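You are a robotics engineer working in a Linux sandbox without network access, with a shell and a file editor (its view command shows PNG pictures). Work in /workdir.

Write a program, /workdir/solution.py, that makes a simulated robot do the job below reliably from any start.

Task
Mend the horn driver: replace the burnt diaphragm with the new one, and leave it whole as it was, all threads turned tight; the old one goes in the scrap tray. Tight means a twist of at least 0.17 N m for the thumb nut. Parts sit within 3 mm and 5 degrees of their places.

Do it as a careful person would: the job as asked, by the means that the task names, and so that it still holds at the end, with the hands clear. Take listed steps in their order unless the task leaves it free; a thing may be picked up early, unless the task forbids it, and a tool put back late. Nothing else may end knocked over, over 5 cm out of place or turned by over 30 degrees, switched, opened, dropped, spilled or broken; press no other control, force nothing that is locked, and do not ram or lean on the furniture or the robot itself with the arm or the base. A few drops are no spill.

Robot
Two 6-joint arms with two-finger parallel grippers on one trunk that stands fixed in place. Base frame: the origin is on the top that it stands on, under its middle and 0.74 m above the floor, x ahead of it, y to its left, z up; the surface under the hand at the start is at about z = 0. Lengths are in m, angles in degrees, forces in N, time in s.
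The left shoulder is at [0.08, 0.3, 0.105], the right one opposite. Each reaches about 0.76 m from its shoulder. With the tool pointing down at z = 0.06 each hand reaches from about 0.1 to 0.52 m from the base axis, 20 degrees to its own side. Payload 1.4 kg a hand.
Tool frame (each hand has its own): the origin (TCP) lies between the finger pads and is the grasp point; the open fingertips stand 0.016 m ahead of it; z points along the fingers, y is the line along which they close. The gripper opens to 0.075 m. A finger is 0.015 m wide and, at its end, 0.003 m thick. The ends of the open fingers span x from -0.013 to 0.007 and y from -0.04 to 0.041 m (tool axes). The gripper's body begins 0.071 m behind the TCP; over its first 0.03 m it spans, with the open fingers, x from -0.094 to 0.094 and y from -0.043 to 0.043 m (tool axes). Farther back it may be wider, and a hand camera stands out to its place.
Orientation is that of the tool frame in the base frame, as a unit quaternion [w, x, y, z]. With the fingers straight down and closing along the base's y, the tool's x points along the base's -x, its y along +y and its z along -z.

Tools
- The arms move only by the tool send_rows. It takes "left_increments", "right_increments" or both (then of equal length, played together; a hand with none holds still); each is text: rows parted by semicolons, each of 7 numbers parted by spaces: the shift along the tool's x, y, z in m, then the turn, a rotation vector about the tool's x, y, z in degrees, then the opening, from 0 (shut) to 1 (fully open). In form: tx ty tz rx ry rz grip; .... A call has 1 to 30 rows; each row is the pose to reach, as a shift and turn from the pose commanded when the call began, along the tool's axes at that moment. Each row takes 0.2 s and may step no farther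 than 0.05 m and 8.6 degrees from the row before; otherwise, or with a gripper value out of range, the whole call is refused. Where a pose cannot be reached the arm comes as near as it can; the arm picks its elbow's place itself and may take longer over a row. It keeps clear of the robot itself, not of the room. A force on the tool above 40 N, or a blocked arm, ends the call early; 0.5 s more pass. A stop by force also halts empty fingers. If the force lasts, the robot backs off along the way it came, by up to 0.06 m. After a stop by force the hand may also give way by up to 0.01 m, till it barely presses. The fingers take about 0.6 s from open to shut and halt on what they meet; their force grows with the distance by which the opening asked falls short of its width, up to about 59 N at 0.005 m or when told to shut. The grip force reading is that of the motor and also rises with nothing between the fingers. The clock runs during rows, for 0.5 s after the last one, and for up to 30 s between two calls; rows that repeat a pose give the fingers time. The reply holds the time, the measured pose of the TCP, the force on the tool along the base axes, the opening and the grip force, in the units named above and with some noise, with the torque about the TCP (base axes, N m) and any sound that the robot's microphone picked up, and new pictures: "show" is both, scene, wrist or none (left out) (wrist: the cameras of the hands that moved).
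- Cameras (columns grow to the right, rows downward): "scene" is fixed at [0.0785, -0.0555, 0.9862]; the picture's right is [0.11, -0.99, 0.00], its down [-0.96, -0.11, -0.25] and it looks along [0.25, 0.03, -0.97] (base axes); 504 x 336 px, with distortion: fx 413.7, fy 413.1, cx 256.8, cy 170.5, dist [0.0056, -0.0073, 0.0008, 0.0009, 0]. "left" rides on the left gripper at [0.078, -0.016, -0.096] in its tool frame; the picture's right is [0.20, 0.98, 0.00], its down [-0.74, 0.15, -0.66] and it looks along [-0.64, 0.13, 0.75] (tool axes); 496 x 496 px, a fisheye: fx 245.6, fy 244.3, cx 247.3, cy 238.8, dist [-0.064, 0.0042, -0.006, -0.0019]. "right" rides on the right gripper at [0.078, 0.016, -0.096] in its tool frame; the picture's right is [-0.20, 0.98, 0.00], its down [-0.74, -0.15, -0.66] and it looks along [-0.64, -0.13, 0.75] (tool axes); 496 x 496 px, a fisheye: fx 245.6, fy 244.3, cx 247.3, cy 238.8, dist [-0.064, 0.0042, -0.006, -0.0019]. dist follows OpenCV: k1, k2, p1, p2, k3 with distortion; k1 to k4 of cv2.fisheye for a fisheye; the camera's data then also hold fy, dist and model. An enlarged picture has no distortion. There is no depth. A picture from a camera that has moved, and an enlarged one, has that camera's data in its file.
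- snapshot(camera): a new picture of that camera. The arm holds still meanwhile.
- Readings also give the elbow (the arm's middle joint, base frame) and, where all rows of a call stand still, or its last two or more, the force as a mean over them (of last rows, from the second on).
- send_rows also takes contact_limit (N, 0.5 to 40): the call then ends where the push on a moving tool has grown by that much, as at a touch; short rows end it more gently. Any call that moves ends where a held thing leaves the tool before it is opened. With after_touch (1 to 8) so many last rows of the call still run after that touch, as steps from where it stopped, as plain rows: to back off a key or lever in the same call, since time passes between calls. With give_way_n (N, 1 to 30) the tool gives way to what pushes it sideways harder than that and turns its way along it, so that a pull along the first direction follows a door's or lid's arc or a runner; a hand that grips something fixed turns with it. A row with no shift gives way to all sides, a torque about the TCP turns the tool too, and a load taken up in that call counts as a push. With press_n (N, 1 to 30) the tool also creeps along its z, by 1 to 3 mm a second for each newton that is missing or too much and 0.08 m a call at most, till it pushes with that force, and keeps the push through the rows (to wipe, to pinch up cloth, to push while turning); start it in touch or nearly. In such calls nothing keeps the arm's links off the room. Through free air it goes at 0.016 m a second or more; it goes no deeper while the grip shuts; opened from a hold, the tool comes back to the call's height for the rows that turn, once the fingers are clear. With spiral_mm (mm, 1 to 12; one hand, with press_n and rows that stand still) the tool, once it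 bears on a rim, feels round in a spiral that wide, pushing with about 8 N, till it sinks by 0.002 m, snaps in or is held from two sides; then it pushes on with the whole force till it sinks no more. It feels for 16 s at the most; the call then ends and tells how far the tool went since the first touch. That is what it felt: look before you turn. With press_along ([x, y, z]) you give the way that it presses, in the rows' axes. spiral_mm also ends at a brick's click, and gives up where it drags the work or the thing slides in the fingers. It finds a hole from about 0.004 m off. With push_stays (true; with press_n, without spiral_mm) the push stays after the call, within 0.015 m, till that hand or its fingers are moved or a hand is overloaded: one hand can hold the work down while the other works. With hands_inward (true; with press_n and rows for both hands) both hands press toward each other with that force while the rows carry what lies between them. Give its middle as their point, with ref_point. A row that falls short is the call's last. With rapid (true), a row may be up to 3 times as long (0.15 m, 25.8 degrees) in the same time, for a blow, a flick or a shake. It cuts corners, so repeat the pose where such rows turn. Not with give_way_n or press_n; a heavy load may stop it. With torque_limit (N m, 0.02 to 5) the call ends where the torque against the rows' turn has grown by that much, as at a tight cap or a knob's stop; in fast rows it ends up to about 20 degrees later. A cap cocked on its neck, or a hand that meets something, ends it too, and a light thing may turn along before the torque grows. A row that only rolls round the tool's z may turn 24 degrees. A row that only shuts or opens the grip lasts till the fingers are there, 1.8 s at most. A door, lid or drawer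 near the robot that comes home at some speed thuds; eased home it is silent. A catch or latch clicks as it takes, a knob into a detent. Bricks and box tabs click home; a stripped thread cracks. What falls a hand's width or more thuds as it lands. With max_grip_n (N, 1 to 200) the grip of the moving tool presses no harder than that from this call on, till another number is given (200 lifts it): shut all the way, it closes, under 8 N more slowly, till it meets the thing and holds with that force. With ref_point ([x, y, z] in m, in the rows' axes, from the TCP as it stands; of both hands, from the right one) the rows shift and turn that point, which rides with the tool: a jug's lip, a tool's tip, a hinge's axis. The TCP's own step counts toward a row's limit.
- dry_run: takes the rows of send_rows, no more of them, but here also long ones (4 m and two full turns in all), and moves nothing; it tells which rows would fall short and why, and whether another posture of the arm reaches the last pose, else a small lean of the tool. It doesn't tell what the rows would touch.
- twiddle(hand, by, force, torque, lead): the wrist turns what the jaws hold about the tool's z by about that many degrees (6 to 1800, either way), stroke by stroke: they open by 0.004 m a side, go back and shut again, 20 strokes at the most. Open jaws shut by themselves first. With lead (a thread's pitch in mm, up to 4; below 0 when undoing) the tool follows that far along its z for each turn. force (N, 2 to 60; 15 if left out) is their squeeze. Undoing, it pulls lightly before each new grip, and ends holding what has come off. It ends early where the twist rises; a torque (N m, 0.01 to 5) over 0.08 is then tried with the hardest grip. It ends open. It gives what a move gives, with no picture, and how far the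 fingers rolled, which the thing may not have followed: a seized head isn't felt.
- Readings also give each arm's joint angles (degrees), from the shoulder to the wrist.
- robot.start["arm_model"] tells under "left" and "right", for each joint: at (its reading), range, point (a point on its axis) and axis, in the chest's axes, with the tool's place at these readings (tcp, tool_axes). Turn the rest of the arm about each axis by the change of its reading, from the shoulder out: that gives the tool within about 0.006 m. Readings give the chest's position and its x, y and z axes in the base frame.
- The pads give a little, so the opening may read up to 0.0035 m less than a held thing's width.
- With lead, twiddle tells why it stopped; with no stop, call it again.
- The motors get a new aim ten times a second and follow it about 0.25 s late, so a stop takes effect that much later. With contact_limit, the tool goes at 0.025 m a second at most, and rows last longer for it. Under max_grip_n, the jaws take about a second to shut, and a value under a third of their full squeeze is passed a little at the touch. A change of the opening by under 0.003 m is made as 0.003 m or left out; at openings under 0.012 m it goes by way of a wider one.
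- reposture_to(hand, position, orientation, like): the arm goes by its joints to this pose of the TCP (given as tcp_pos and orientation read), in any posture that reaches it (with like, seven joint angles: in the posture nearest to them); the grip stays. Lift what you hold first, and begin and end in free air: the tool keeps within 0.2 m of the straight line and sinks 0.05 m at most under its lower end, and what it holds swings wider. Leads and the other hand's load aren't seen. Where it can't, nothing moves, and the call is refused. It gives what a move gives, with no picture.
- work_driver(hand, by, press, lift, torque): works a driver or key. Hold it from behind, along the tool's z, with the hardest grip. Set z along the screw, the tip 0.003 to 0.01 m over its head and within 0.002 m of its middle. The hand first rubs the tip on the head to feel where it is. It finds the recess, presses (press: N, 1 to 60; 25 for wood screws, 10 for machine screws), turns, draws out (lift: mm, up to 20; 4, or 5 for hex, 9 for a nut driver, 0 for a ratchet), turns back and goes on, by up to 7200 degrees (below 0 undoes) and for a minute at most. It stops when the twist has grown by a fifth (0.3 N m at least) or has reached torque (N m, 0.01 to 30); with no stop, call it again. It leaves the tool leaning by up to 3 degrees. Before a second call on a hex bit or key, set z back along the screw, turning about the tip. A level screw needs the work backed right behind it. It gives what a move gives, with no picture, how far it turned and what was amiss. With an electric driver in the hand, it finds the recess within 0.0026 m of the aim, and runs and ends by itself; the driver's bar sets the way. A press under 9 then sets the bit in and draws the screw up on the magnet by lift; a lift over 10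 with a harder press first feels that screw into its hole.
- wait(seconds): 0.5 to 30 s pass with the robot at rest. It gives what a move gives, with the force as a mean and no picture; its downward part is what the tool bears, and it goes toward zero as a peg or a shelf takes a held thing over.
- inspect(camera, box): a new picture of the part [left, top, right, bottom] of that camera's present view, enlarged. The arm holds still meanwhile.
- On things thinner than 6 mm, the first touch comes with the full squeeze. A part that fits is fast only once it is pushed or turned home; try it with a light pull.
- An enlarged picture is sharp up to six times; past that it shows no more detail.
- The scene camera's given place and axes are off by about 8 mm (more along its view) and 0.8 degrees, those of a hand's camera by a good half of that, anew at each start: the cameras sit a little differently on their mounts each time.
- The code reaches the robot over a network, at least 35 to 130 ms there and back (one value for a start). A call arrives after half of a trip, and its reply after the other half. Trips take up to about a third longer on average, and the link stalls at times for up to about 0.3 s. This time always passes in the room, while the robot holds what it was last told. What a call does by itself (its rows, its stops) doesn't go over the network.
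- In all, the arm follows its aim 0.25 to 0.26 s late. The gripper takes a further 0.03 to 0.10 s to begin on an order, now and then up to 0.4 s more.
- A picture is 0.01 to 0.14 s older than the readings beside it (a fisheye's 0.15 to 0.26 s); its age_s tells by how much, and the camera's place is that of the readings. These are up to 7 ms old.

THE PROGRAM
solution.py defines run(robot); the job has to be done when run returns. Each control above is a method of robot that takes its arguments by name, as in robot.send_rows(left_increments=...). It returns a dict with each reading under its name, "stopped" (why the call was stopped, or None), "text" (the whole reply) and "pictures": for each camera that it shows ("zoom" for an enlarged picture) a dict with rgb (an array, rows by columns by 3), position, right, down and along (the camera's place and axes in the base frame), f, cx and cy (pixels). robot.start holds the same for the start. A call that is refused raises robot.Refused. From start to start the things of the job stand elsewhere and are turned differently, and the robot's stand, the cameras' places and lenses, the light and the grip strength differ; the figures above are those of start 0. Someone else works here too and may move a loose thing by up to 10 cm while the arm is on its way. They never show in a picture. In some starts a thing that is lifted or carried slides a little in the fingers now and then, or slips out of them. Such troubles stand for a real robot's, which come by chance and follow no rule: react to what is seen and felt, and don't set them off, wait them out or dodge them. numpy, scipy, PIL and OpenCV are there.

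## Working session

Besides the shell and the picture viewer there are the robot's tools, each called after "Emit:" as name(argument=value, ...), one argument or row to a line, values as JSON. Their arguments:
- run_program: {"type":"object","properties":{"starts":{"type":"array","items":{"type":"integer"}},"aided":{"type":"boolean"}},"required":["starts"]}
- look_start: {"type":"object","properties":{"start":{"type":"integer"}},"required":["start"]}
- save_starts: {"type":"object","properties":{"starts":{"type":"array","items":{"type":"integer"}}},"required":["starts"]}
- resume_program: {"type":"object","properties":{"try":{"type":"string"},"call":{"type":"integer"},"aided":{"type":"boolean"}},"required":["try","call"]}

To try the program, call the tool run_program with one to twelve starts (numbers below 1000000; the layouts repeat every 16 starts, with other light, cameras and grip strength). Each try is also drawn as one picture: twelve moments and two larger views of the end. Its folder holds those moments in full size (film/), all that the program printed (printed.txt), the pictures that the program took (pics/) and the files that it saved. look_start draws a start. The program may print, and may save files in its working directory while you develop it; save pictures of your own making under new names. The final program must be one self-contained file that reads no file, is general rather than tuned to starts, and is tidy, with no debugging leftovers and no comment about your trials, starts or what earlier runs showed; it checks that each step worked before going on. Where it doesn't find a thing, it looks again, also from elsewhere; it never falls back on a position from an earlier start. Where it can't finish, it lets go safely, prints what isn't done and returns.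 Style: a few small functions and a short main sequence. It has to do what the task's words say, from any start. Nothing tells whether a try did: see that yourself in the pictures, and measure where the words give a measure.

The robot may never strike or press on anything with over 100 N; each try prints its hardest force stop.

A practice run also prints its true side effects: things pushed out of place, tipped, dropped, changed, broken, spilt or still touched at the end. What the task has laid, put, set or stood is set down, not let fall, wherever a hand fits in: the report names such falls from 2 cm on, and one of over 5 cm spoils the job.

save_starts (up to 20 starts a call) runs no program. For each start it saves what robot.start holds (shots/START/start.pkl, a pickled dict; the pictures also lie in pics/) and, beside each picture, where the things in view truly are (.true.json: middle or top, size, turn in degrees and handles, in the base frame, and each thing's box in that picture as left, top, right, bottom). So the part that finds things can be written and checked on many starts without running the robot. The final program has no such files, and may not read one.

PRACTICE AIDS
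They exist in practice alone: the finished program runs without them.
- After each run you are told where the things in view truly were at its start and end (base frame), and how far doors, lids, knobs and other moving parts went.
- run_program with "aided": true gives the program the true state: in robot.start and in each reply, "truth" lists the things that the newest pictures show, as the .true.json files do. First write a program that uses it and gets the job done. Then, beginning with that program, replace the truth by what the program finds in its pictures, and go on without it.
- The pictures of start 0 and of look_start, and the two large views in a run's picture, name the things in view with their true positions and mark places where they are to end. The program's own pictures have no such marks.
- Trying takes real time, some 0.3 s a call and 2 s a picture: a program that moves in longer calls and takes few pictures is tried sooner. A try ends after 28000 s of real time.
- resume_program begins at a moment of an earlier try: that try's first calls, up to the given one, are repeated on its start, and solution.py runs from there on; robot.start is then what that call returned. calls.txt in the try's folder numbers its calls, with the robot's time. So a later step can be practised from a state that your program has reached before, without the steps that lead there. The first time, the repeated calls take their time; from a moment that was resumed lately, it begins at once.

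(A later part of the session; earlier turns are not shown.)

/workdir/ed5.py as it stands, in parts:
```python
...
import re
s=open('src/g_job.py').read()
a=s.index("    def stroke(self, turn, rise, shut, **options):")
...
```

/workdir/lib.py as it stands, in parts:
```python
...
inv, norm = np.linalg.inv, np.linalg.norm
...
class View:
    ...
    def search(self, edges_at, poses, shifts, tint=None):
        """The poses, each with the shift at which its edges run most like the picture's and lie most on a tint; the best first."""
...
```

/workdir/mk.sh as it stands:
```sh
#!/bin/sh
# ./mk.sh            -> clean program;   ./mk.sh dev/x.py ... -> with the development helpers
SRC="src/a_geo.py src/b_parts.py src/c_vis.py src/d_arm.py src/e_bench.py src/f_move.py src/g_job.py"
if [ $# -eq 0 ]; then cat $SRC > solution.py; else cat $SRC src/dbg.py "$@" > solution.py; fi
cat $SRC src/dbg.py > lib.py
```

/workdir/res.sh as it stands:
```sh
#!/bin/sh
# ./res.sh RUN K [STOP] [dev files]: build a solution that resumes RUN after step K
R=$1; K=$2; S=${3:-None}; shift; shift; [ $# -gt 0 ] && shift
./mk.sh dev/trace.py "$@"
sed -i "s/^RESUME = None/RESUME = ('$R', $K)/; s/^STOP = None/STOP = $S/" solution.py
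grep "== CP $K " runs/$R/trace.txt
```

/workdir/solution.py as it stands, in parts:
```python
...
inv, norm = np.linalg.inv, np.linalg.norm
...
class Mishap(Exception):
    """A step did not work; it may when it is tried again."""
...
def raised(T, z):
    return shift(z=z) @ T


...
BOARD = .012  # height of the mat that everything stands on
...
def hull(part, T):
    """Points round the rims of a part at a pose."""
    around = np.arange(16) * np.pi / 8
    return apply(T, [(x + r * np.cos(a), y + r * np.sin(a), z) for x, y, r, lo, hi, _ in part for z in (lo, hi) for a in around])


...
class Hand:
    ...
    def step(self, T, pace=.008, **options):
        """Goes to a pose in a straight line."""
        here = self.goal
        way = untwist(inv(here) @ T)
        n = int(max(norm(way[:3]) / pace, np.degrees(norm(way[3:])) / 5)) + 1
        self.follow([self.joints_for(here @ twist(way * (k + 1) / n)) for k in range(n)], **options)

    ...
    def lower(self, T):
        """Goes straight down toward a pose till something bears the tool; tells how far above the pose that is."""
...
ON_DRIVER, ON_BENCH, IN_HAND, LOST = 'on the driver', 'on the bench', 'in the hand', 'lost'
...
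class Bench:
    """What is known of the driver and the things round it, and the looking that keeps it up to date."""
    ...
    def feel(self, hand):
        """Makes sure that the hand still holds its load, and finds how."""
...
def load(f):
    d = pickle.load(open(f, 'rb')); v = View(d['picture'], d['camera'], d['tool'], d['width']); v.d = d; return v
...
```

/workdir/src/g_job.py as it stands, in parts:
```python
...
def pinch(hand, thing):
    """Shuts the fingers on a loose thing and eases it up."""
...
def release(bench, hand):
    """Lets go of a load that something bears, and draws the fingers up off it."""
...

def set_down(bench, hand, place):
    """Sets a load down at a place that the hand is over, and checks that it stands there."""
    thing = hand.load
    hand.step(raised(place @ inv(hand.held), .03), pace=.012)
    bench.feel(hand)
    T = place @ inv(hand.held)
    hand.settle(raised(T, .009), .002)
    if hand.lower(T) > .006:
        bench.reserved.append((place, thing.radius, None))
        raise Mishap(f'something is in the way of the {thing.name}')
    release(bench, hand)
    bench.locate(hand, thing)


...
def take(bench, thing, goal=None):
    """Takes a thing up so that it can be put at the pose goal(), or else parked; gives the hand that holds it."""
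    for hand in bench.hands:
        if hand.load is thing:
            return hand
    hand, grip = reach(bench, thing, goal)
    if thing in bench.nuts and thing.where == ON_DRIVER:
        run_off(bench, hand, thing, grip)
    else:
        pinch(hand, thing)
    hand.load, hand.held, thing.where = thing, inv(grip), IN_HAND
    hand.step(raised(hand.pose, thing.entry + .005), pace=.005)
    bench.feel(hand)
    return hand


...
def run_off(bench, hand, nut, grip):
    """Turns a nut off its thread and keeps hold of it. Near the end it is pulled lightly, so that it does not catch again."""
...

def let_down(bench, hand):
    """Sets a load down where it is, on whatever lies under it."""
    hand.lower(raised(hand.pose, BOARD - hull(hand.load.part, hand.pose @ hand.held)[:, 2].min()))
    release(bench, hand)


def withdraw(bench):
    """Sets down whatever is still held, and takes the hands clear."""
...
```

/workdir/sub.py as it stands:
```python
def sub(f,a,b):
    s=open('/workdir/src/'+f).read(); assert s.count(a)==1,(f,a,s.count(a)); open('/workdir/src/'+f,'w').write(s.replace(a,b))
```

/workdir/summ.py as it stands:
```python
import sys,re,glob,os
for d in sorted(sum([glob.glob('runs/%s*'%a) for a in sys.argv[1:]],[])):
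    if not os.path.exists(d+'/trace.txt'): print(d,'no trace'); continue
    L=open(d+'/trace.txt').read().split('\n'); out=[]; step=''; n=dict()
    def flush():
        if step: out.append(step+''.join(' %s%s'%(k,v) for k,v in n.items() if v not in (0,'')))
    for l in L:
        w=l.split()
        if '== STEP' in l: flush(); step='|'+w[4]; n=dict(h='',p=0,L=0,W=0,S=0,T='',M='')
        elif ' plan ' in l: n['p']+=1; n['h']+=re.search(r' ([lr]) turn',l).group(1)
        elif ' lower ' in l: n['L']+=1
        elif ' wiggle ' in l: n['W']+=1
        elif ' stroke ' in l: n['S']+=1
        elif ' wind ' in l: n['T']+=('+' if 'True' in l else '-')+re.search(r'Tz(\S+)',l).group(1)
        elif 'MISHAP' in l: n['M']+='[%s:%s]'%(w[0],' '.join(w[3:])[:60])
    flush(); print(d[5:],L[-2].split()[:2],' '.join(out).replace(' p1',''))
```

```bash
cd /workdir; python3 summ.py 052 | cut -c1-360; grep -B4 -A8 "held thing left" runs/052_start47/trace.txt | grep -v "MISHAP\|RECOVERED\|None$" | cut -c1-140
```

```text
052_start41 ['791', '1230'] |1 |2 hl L1 S13 |3 hl L1 S13 |4 hr L1 S13 |5 hl L1 |6 hr L1 |7 hl L1 |8 hl L1 |9 hl L1 S13 T+0.43 |10 hl L1 S13 T+0.46 |11 hr L1 S13 T+0.42 |12
052_start42 ['813', '1228'] |1 |2 hr L1 S13 |3 hl L1 S13 |4 hr L1 S13 |5 hl L1 |6 hr L1 |7 hl L1 |8 hl L1 |9 hr L1 S13 T-0.20+0.41 |10 hl L2 W3 S13 T+0.44 |11 hr L1 S13 T+0.52 |12
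052_start43 ['790', '1256'] |1 |2 hr L1 S12 |3 hr L1 S13 |4 hr L1 S13 |5 hr L1 |6 hr L1 |7 hr L1 |8 hr L1 |9 hr L1 S13 T+0.43 |10 hr L2 W3 S13 T+0.40 |11 hr L2 W3 S13 T+0.48 |12
052_start44 ['725', '1256'] |1 |2 hr L1 S12 |3 hl L1 S13 |4 hr L1 S12 |5 hr L1 |6 hr L1 |7 hr L1 |8 hr L1 |9 hr L2 W4 S13 T+0.40 |10 hl L2 W1 S14 T+0.51 |11 hr L1 S13 T+0.52 |12
052_start45 ['715', '1267'] |1 |2 hr L1 S13 |3 hl L1 S13 |4 hr L1 S12 |5 hr L1 |6 hr L1 |7 hr L1 |8 hr L1 |9 hr L1 S13 T+0.45 |10 hll p2 L2 W4 S13 T+0.47 M[522:the thumb nut 2 is not where it was] |11 hr L2 W2 S13 T+0.48 |12
052_start46 ['766', '1196'] |1 |2 hr L1 S13 |3 hl L1 S13 |4 hr L1 S13 |5 hr L1 |6 hr L1 |7 hr L1 |8 hr L1 |9 hr L1 S13 T+0.47 |10 hl L1 S13 T+0.43 |11 hr L1 S13 T+0.56 |12
052_start47 ['828', '1372'] |1 |2 hl L1 S13 |3 hl L1 S12 |4 hr L1 S12 |5 hl L1 |6 hr L1 |7 hl L1 |8 hll p2 L4 W5 M[403:the left hand was stopped: stopped in row 7 (left hand): the] |9 hl L2 W4 S13 T+0.42 |10 hll p2 L2 W1 S13 T+0.57 M[658:the left hand was stopped: stopped in row 3 (left hand): the] |11 hr L2 W3 S13 T+0.41 |12
052_start55 ['824', '1301'] |1 |2 hr L1 S13 |3 hl L1 S13 |4 hr L1 S12 |5 hr L1 |6 hr L1 |7 hr L1 |8 hr L1 |9 hr L2 W1 S13 T+0.44 |10 hll p2 L2 W2 S13 T+0.44 M[642:the thumb nut 2 is not where it was] |11 hr L2 W4 S13 T+0.52 |12
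 398  637   pull True 45.0: 46.5/-3 47.7/-4 50.6/-4
 402  640   fit back cover in the hand f62 0.76 d[-4.3 0.0 -17.0] [272.8 194.6 27.8] t2.5 y32.5
 402  640   held [18.6 -0.3 50.2] [-20.05   0.76] l [274.9 193.8 81.2] F[ 0.3  1.2 -2.6] Tz0.01 w51.2 
 403  647   STOP l [277.5 192.5 157.8] F[-0.7  0.1 -1.2] Tz0.00 w46.0 stopped in row 7 (left hand): the held thing left the tool; the comman
 409  655   grip 75 l [309.1 210.6 159.2] F[-0.9  0.6 -0.1] Tz0.04 w75.0 
 414  656   fit back cover lost f67 0.67 d[-23.4 -16.7 -3.4] [270.6 195.3 8.6] t0.8 y32.9
 414  656   note back cover on the bench [270.6 195.3 8.6] t0.0 y32.9
 414  656  plan back cover l turn 50 lean 16 [270.6 195.3 8.6] t0.0 y32.9
 416  666   grip 70 l [267.9 195.1 118.6] F[0.8 0.4 2. ] Tz0.01 w70.0 
--
 653  972   fit thumb nut 2 on the bench f110 0.73 d[-0.1 0.4 -0.7] [210.5 101.4 11.9] t0.6 y-41.4
 653  972   note thumb nut 2 on the bench [210.5 101.4 11.9] t0.0 y-41.4
 656  976   grip 18 l [210.3 101.6 31.9] F[-0.5 -0.1  1.2] Tz0.07 w22.6 
 657  977   pull True 31.9: 35.1/-2
 658  978   STOP l [210.0 102.5 50.8] F[-0.3  0.1 -1.5] Tz0.02 w18.2 stopped in row 3 (left hand): the held thing left the tool; the command
 665  989   grip 75 l [159.0 132.0 160.9] F[ 0.9 -0.4  1. ] Tz0.00 w74.8 
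 668  990   fit thumb nut 2 lost f111 0.85 d[0.8 1.1 -1.5] [210.8 101.1 10.5] t0.5 y-5.0
 668  990   note thumb nut 2 on the bench [210.8 101.1 10.5] t0.0 y-5.0
 668  990  plan thumb nut 2 l turn 25 lean 0 [210.8 101.1 10.5] t0.0 y-5.0
 670  996   grip 42 l [209.9 102.0 125.6] F[-1.9  0.7 -0.2] Tz-0.04 w41.8 
 673  999   fit thumb nut 2 on the bench f115 0.73 d[-1.4 0.7 1.4] [209.4 101.8 11.9] t0.5 y-5.3
 673  999   note thumb nut 2 on the bench [209.4 101.8 11.9] t0.0 y-5.3
```

View /workdir/runs/052_start47/film.png

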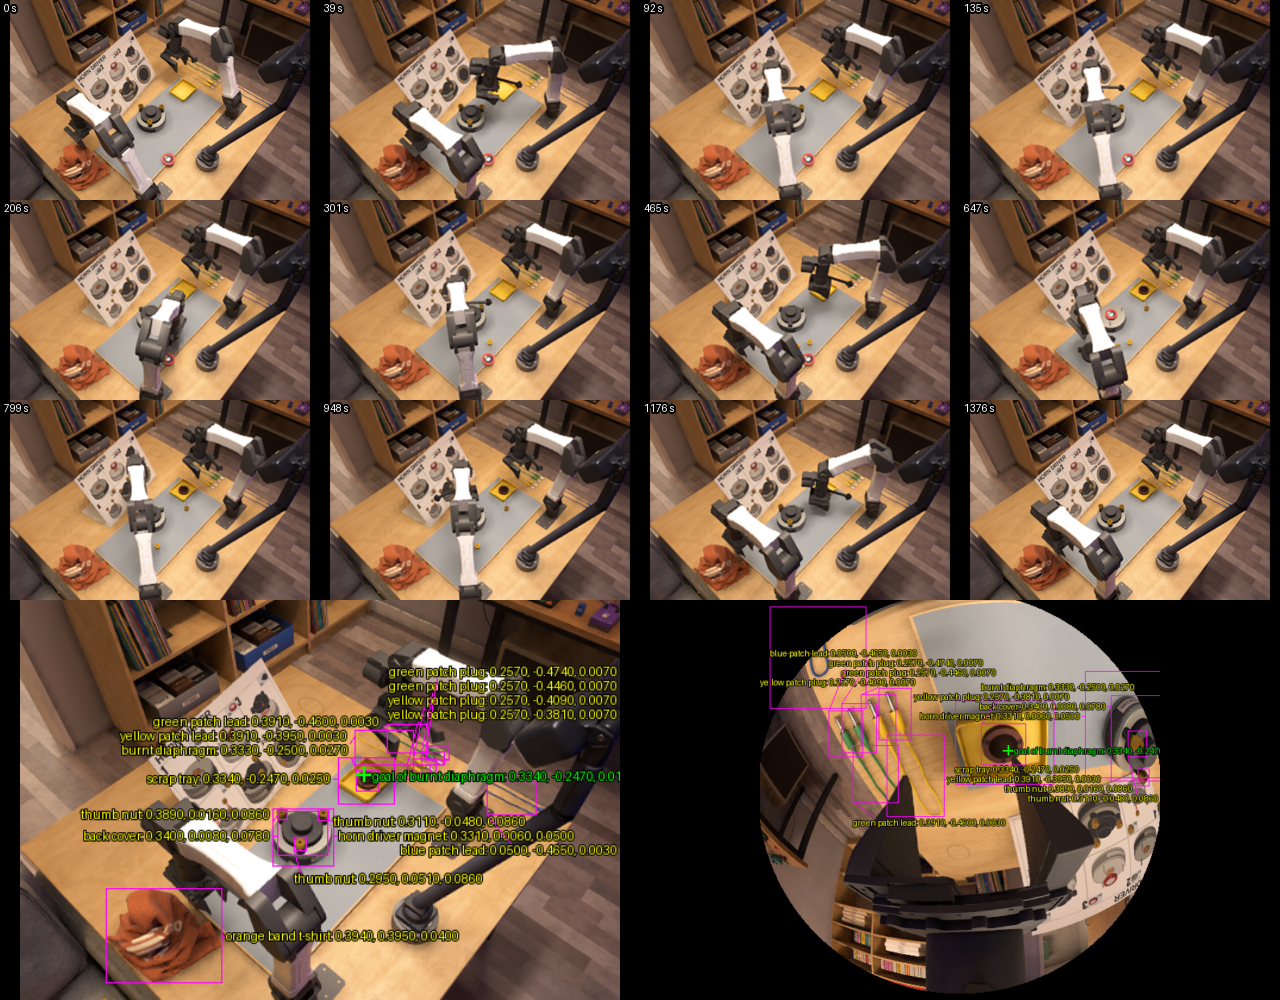

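```bash
cd /workdir; cat > t78.py <<'E'
import glob,re
import numpy as np
A=[]
for d in sorted(glob.glob('runs/03*')+glob.glob('runs/04*')+glob.glob('runs/05*')):
    try: L=open(d+'/trace.txt').read().split('\n')
    except: continue
    first=False
    for i,l in enumerate(L):
        if ' pull True' in l: first=True
        m=re.search(r'fit (.*) in the hand f\d+ (\S+) d\[(.*?)\]',l)
        if m:
            v=np.array(m.group(3).split(),float); A.append((np.linalg.norm(v),first))
            if np.linalg.norm(v)>4.5: print(d[5:],l.split()[0],m.group(1),'first' if first else 'later',v,'lost soon' if any('left the tool' in x for x in L[i:i+6]) else '')
            first=False
        if 'STOP' in l and 'left the tool' in l and 'stroke' not in L[i-1] and 'note' not in L[i-1]: print('   SLIP',d[5:],l[:60],'| after',L[i-1][10:40])
A=np.array(A); print(len(A),np.percentile(A[A[:,1]>0,0],[50,90,99]),np.percentile(A[A[:,1]==0,0],[50,90,99]))
E
python3 t78.py
```

```text
030_start0 689 thumb nut 2 later [-7.4 -3.9  0.7] 
   SLIP 031_start13  367  570   STOP l [320.3 158.1 75.9] F[ 0.1  1.8 -1.3] Tz-0 | after   grip 46 l [320.3 158.5 46.8]
031_start15 335 burnt diaphragm later [-0.4  0.  -6.1] 
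031_start15 549 thumb nut 2 later [5.  1.2 1.9] 
   SLIP 031_start6  326  535   STOP l [136.2 132.3 39.0] F[ 0.7 -0.4 -0.5] Tz0. | after  MISHAP the new diaphragm has 
038_start18 256 back cover later [-0.6  0.6 -8.9] 
   SLIP 044_start17  213  362   STOP r [242.1 -25.3 106.2] F[-1.2  2.   2. ] Tz- | after   pull False 106.4: 106.2/-7 1
044_start26 94 thumb nut 1 first [ 3.  -3.1  2.6] 
   SLIP 048_start23   96  174   STOP r [238.8 -70.7 69.0] F[-0.8 -0.8  0.2] Tz-0 | after  set_down [238.0 -72.0 12.0] t
   SLIP 048_start23  581  714   STOP r [230.2 -83.6 81.2] F[-1.1 -0.3  0.2] Tz0. | after  set_down [230.0 -88.0 14.2] t
   SLIP 048_start29  444  699   STOP r [219.7 -101.9 59.2] F[-0.3  0.1 -1.3] Tz- | after   pull True 34.7: 40.9/-2
   SLIP 048_start32  381  590   STOP l [135.0 117.2 120.0] F[0.8 1.  0. ] Tz0.04 | after   held [1.1 0.0 16.8] [-0.01 -
052_start47 402 back cover first [ -4.3   0.  -17. ] lost soon
   SLIP 052_start47  403  647   STOP l [277.5 192.5 157.8] F[-0.7  0.1 -1.2] Tz0 | after   held [18.6 -0.3 50.2] [-20.0
   SLIP 052_start47  658  978   STOP l [210.0 102.5 50.8] F[-0.3  0.1 -1.5] Tz0. | after   pull True 31.9: 35.1/-2
1391 [1.64012195 2.94787037 3.98105182] [0.2        0.82945413 2.8511203 ]
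```

```bash
cd /workdir; python3 - <<'E'
from sub import sub
ld='''def let_down(bench, hand):
    """Sets a load down where it is, on whatever lies under it."""
    hand.lower(raised(hand.pose, BOARD - hull(hand.load.part, hand.pose @ hand.held)[:, 2].min()))
    release(bench, hand)


'''
sub('g_job.py',ld,'')
sub('g_job.py','def set_down(bench, hand, place):',ld+'def set_down(bench, hand, place):')
sub('g_job.py','''    if thing in bench.nuts and thing.where == ON_DRIVER:
        run_off(bench, hand, thing, grip)
    else:
        pinch(hand, thing)
    hand.load, hand.held, thing.where = thing, inv(grip), IN_HAND
    hand.step(raised(hand.pose, thing.entry + .005), pace=.005)
    bench.feel(hand)
    return hand
''','''    origin = thing.where
    if thing in bench.nuts and origin == ON_DRIVER:
        run_off(bench, hand, thing, grip)
    else:
        pinch(hand, thing)
    hand.load, hand.held, thing.where = thing, inv(grip), IN_HAND
    hand.step(raised(hand.pose, thing.entry + .005), pace=.005)
    bench.feel(hand)
    if origin == ON_BENCH and norm((grip @ hand.held)[:3, 3]) > .007:
        let_down(bench, hand)
        raise Mishap(f'the {thing.name} has slid in the fingers')
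    return hand
''')
E
grep "== CP 7" runs/052_start47/trace.txt; ./res.sh 052_start47 7 8; cat > dev/x_slid.py <<'E'


_feel0 = Bench.feel
_ONCE = []
def _feel(self, hand):
    _feel0(self, hand)
    if not _ONCE:
        _ONCE.append(1)
        globals()['_LIM'] = 0
Bench.feel = _feel
E
./res.sh 052_start47 7 8; sed -i 's/\[:3, 3\]) > .007:/[:3, 3]) > _LIM.pop(0):/; s/^RESUME = (/_LIM = [0, .007, .007, .007]\nRESUME = (/' solution.py; grep -n "_LIM" solution.py
```

```text
 386  620 == CP 7 call 386
 386  620 == CP 7 call 386
 386  620 == CP 7 call 386
1081:    if origin == ON_BENCH and norm((grip @ hand.held)[:3, 3]) > _LIM.pop(0):
1408:_LIM = [0, .007, .007, .007]
```

```bash
cd /workdir; ls; ls runs | tail -5; wc -l src/*; head -c 600 solution.py
```

```text
dev
ed.py
ed1.py
ed2.py
ed3.py
ed4.py
ed5.py
hough.py
lib.py
mk.sh
mont.py
o1.txt
o2.txt
pics
res.sh
ringcol.pkl
rows.pkl
runs
shots
solution.py
src
src_old
start0
sub.py
summ.py
t1.py
t10.py
t11.py
t12.py
t13.py
t14.py
t15.py
t2.py
t20.py
t21.py
t22.py
t23.py
t24.py
t25.py
t26.py
t27.py
t28.py
t29.py
t3.py
t30.py
t31.py
t4.py
t40.py
t41.py
t42.py
t43.py
t44.py
t45.py
t46.py
t47.py
t48.py
t49.py
t5.py
t50.py
t51.py
t52.py
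t53.py
t54.py
t55.py
t56.py
t57.py
t58.py
t59.py
t6.py
t60.py
t61.py
t62.py
t63.py
t64.py
t65.py
t7.py
t70.py
t71.py
t72.py
t73.py
t74.py
t75.py
t76.py
t77.py
t78.py
t8.py
t9.py
tab.py
v
wide_set.pkl
052_start44
052_start45
052_start46
052_start47
052_start55
  100 src/a_geo.py
   57 src/b_parts.py
  201 src/c_vis.py
  217 src/d_arm.py
   61 src/dbg.py
  213 src/e_bench.py
  172 src/f_move.py
  385 src/g_job.py
 1406 total
"""Mends the horn driver: nuts and cover off, burnt diaphragm to the tray, new one in, cover and nuts on.

The arms' readings are too coarse for the studs, so each hand finds its true pose by fitting a model
of the driver to the edges in its own camera's picture. Lengths are in m and angles in degrees.
"""
from contextlib import suppress

import cv2
import numpy as np
from scipy.optimize import least_squares
from scipy.spatial import ConvexHull
from scipy.spatial.transform import Rotation

inv, norm = np.linalg.inv, np.linalg.norm
UP = np.array([0., 0., 1.])


class Mishap(Exception):
    """A
```

Emit:
resume_program(
  try="052_start47",
  call=386,
)

```text
start 47: the program ran to its end; ended at 753 s after 102 calls; force stops 0; side effects: none; picture: runs/053_start47/film.png
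truly, at the start (base frame, m): horn driver magnet middle [0.332, 0.006, 0.05], turned -81.0 degrees; new diaphragm middle [0.131, 0.111, 0.023], turned -90.0 degrees; back cover middle [0.341, 0.008, 0.078], turned -81.0 degrees; thumb nut middle [0.389, 0.015, 0.086], turned -81.0 degrees; thumb nut middle [0.295, 0.051, 0.086], turned -81.0 degrees; thumb nut middle [0.311, -0.048, 0.086], turned -81.0 degrees; scrap top [0.334, -0.246, 0.016], turned -90.0 degrees; orange band t-shirt middle [0.394, 0.395, 0.04], its own corners (two of the hem, then the upper outer ends) [[0.396, 0.325, 0.001], [0.362, 0.404, 0.002], [0.491, 0.406, 0.001], [0.324, 0.337, 0.001]], the middle of its top edge [0.451, 0.468, 0.009], 16% lying open; scrap tray middle [0.334, -0.246, 0.025], turned -90.0 degrees; yellow patch lead middle [0.391, -0.395, 0.003]; yellow patch plug middle [0.257, -0.381, 0.007], turned -101.0 degrees; green patch lead middle [0.391, -0.46, 0.003]; yellow patch plug middle [0.257, -0.409, 0.007], turned -167.0 degrees; green patch plug middle [0.257, -0.446, 0.007], turned -127.0 degrees; green patch plug middle [0.257, -0.474, 0.007], turned -100.0 degrees; horn driver leaflet middle [0.589, -0.026, 0.133], turned -80.0 degrees
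truly, at the end (base frame, m): horn driver magnet middle [0.332, 0.006, 0.05], turned -81.0 degrees; back cover middle [0.341, 0.007, 0.078], turned -80.0 degrees; thumb nut middle [0.179, 0.045, 0.022], turned -141.0 degrees; thumb nut middle [0.209, 0.098, 0.022], turned 168.0 degrees; thumb nut middle [0.244, -0.161, 0.022], turned -168.0 degrees; burnt diaphragm middle [0.334, -0.25, 0.027], turned -125.0 degrees; scrap top [0.334, -0.247, 0.016], turned -90.0 degrees; scrap tray middle [0.334, -0.247, 0.025], turned -90.0 degrees; yellow patch plug middle [0.257, -0.381, 0.007], turned -101.0 degrees; yellow patch plug middle [0.257, -0.409, 0.007], turned -167.0 degrees; orange band t-shirt middle [0.394, 0.395, 0.04], its own corners (two of the hem, then the upper outer ends) [[0.396, 0.325, 0.001], [0.362, 0.404, 0.002], [0.491, 0.406, 0.001], [0.324, 0.337, 0.001]], the middle of its top edge [0.451, 0.468, 0.009], 16% lying open; green patch plug middle [0.257, -0.446, 0.007], turned -127.0 degrees; yellow patch lead middle [0.391, -0.395, 0.003]; green patch plug middle [0.257, -0.474, 0.007], turned -100.0 degrees; green patch lead middle [0.391, -0.46, 0.003]; blue patch lead middle [0.05, -0.465, 0.003]
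the back cover has slid in the fingers; trying again
Not done: tighten the thumb nut 1; tighten the thumb nut 2; tighten the thumb nut 3; see that the burnt diaphragm is still in the tray
```

```bash
cd /workdir; ls runs/053_start47; grep -n -i -E "slid|let_down|mishap|step" runs/053_start47/trace.txt | head -30; cat mk.sh; cat src/a_geo.py src/b_parts.py
```

```text
calls.txt
cp_8.pkl
f001.jpg
f001.pkl
f002.jpg
f002.pkl
f003.jpg
f003.pkl
f004.jpg
f004.pkl
f005.jpg
f005.pkl
f006.jpg
f006.pkl
f007.jpg
f007.pkl
f008.jpg
f008.pkl
f009.jpg
f009.pkl
f010.jpg
f010.pkl
f011.jpg
f011.pkl
f012.jpg
f012.pkl
f013.jpg
f013.pkl
f014.jpg
f014.pkl
f015.jpg
f015.pkl
f016.jpg
f016.pkl
f017.jpg
f017.pkl
f018.jpg
f018.pkl
f019.jpg
f019.pkl
f020.jpg
f020.pkl
f021.jpg
f021.pkl
f022.jpg
f022.pkl
f023.jpg
f023.pkl
f024.jpg
f024.pkl
f025.jpg
f025.pkl
f026.jpg
f026.pkl
f027.jpg
f027.pkl
f028.jpg
f028.pkl
f029.jpg
f029.pkl
f030.jpg
f030.pkl
f031.jpg
f031.pkl
f032.jpg
f032.pkl
f033.jpg
f033.pkl
f034.jpg
f034.pkl
f035.jpg
f035.pkl
f036.jpg
f036.pkl
film
film.png
pics
printed.txt
solution.py
trace.txt
1: 386  620 == STEP 8 put_on back cover
14: 411  653  MISHAP the back cover has slid in the fingers
48: 486  745  MISHAP stop
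#!/bin/sh
# ./mk.sh            -> clean program;   ./mk.sh dev/x.py ... -> with the development helpers
SRC="src/a_geo.py src/b_parts.py src/c_vis.py src/d_arm.py src/e_bench.py src/f_move.py src/g_job.py"
if [ $# -eq 0 ]; then cat $SRC > solution.py; else cat $SRC src/dbg.py "$@" > solution.py; fi
cat $SRC src/dbg.py > lib.py
"""Mends the horn driver: nuts and cover off, burnt diaphragm to the tray, new one in, cover and nuts on.

The arms' readings are too coarse for the studs, so each hand finds its true pose by fitting a model
of the driver to the edges in its own camera's picture. Lengths are in m and angles in degrees.
"""
from contextlib import suppress

import cv2
import numpy as np
from scipy.optimize import least_squares
from scipy.spatial import ConvexHull
from scipy.spatial.transform import Rotation

inv, norm = np.linalg.inv, np.linalg.norm
UP = np.array([0., 0., 1.])


class Mishap(Exception):
    """A step did not work; it may when it is tried again."""


def best(options):
    return max(options, key=lambda option: option[0])


# ---------------------------------------------------------------- poses

def pose(R=np.eye(3), t=(0, 0, 0)):
    T = np.eye(4)
    T[:3, :3], T[:3, 3] = R, t
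    return T


def shift(x=0., y=0., z=0.):
    return pose(t=(x, y, z))


def rot(v):
    return cv2.Rodrigues(np.asarray(v, float))[0]


def spin(degrees):
    return pose(rot([0, 0, np.radians(degrees)]))


def tip(degrees, toward=0.):
    """A tilt that leans the z axis toward a heading."""
    return spin(toward) @ pose(rot([0, np.radians(degrees), 0])) @ spin(-toward)


def twist(x):
    return pose(rot(x[3:]), x[:3])


def untwist(T):
    return np.r_[T[:3, 3], Rotation.from_matrix(T[:3, :3]).as_rotvec()]


def apply(T, X):
    return np.asarray(X) @ T[:3, :3].T + T[:3, 3]


def raised(T, z):
    return shift(z=z) @ T


def heading(v):
    return np.degrees(np.arctan2(v[1], v[0]))


def wrap(angle, period=360):
    return (angle + period / 2) % period - period / 2


def tilt(T):
    return np.degrees(np.arccos(np.clip(T[2, 2], -1, 1)))


def apart(A, B):
    return norm(A[:2, 3] - B[:2, 3])


def upright(T, z):
    return shift(*T[:2, 3], z) @ spin(heading(T[:, 0]))


def grasp(point, yaw, lean=0.):
    """The tool's pose with its pads at a point and its camera looking along yaw; the fingers lean that way."""
    return pose(t=point) @ spin(yaw) @ tip(180 - lean) @ shift(z=-.010)


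def grid(*axes):
    """All points of a lattice; each axis is given as (half the count, step)."""
    lines = [np.arange(-n, n + 1) * step for n, step in axes]
    return np.stack(np.meshgrid(*lines, indexing='ij'), -1).reshape(-1, len(axes))


def scatter(count, *reach):
    """Points spread evenly through a box, and densely from wherever it is seen."""
    return ((np.arange(count)[:, None] * [.7548777, .5698403, .6180340] + .5) % 1 * 2 - 1) * reach


# ---------------------------------------------------------------- shapes
# A part is a list of upright cylinders (x, y, radius, bottom, top, edges) in its own frame, whose
# origin is the middle of its foot. Edges: t top rim, b bottom rim, s sides, 12 twelve-sided.

BOARD = .012  # height of the mat that everything stands on
PLATE, EAR, STUD_TIP = .046, .064, .076  # heights on the driver
THREAD = .0062  # how far a nut rises till it is off its thread
PITCH = .001
STUDS = [.058 * np.array([np.cos(a), np.sin(a)]) for a in np.radians([0, 120, 240])]
MAGNET = ([(0, 0, .072, .011, .0355, 'tbs'), (0, 0, .070, .037, .045, 'tbs'), (0, 0, .069, .045, PLATE, 't'),
           (0, 0, .019, PLATE, .051, 'tbs'), (0, 0, .017, .051, .053, 't')]
          + [(x, y, .003, PLATE, .0745, 'bs') for x, y in STUDS] + [(x, y, .002, .0745, STUD_TIP, 't') for x, y in STUDS])
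COVER = ([(0, 0, .050, 0, .016, 'tbs'), (0, 0, .048, .016, .018, 't'), (0, 0, .026, .018, .038, 'tbs'), (0, 0, .024, .038, .040, 't')]
         + [(x, y, .0105, 0, .018, 'tbs') for x, y in STUDS] + [(x, y, .00375, .017, .018, 't') for x, y in STUDS])
NUT = [(0, 0, .01255, .007, .020, 'tbs12'), (0, 0, .008, 0, .007, 'bs'), (0, 0, .0033, 0, .020, 'tb')]
ROUND_NUT = [(0, 0, .0122, .007, .020, 'tbs')] + NUT[1:]
DIAPHRAGM = [(0, 0, .029, 0, .012, 'tbs'), (0, 0, .0205, .011, .012, 't'), (0, 0, .011, .012, .021, '')]
TRAY_SIZE, TRAY_FLOOR = (.120, .100), .004
TRAY = [(x, y, .002, 0, .025, '') for x, y in grid((15, .0039), (12, .004)) if abs(x) > .058 or abs(y) > .047]
FAR_SIDE = .44  # the hands stay short of a wall that leans away from here, like the leaflet behind the mat
CAMERA_POST = [(0, 0, .052, 0, .040, ''), (0, 0, .038, .040, .055, ''), (0, 0, .028, .055, .082, ''), (-.025, 0, .022, .082, .13, '')]
# The outline of a finger (x, outward, z in the tool frame), from its back over the tip to its front.
FINGER = np.array([[8.3, 16.5, -40], [7.2, 6.5, -13.5], [5.8, 2.5, 15.9], [4.4, .2, 16.3], [-6.6, 0, 15.8],
                   [-31.3, .5, -15]]) / 1000
FINGER_ROOT = np.array([[12, 0, -70], [12, 30, -70], [-94, 0, -46], [-94, 25, -46]]) / 1000
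# Points through the gripper's body and its camera.
BODY = np.array([(x, y, z - .101) for x, y, z in grid((5, .02), (3, .02), (1, .03)) if x < .03 or abs(y) < .05])


def moved(part, x=0., y=0., z=0.):
    return [(a + x, b + y, r, lo + z, hi + z, edges) for a, b, r, lo, hi, edges in part]


def hull(part, T):
    """Points round the rims of a part at a pose."""
    around = np.arange(16) * np.pi / 8
    return apply(T, [(x + r * np.cos(a), y + r * np.sin(a), z) for x, y, r, lo, hi, _ in part for z in (lo, hi) for a in around])


def distance(points, part, T):
    """How near the points come to a part at a pose."""
    S, local = np.array([solid[:5] for solid in part]), apply(inv(T), points)[:, None]
    return np.maximum(norm(local[..., :2] - S[:, :2], axis=2) - S[:, 2], local[..., 2] - S[:, 4]).min()


def fingers(width):
    """The corners of the two fingers, in the tool frame."""
    corners = np.vstack([FINGER, [-.007, .003, .016], FINGER_ROOT]) + [0, width / 2, 0]
    return [corners, corners * [1, -1, 1]]


def gripper(width):
    """Points all over the gripper, in the tool frame."""
    edges = [np.linspace(f[a], f[b], 16) for f in fingers(width) for a, b in ((2, 1), (1, 8), (4, 5), (6, 5), (5, 9), (5, 10))]
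    return np.vstack(edges + [BODY])
```

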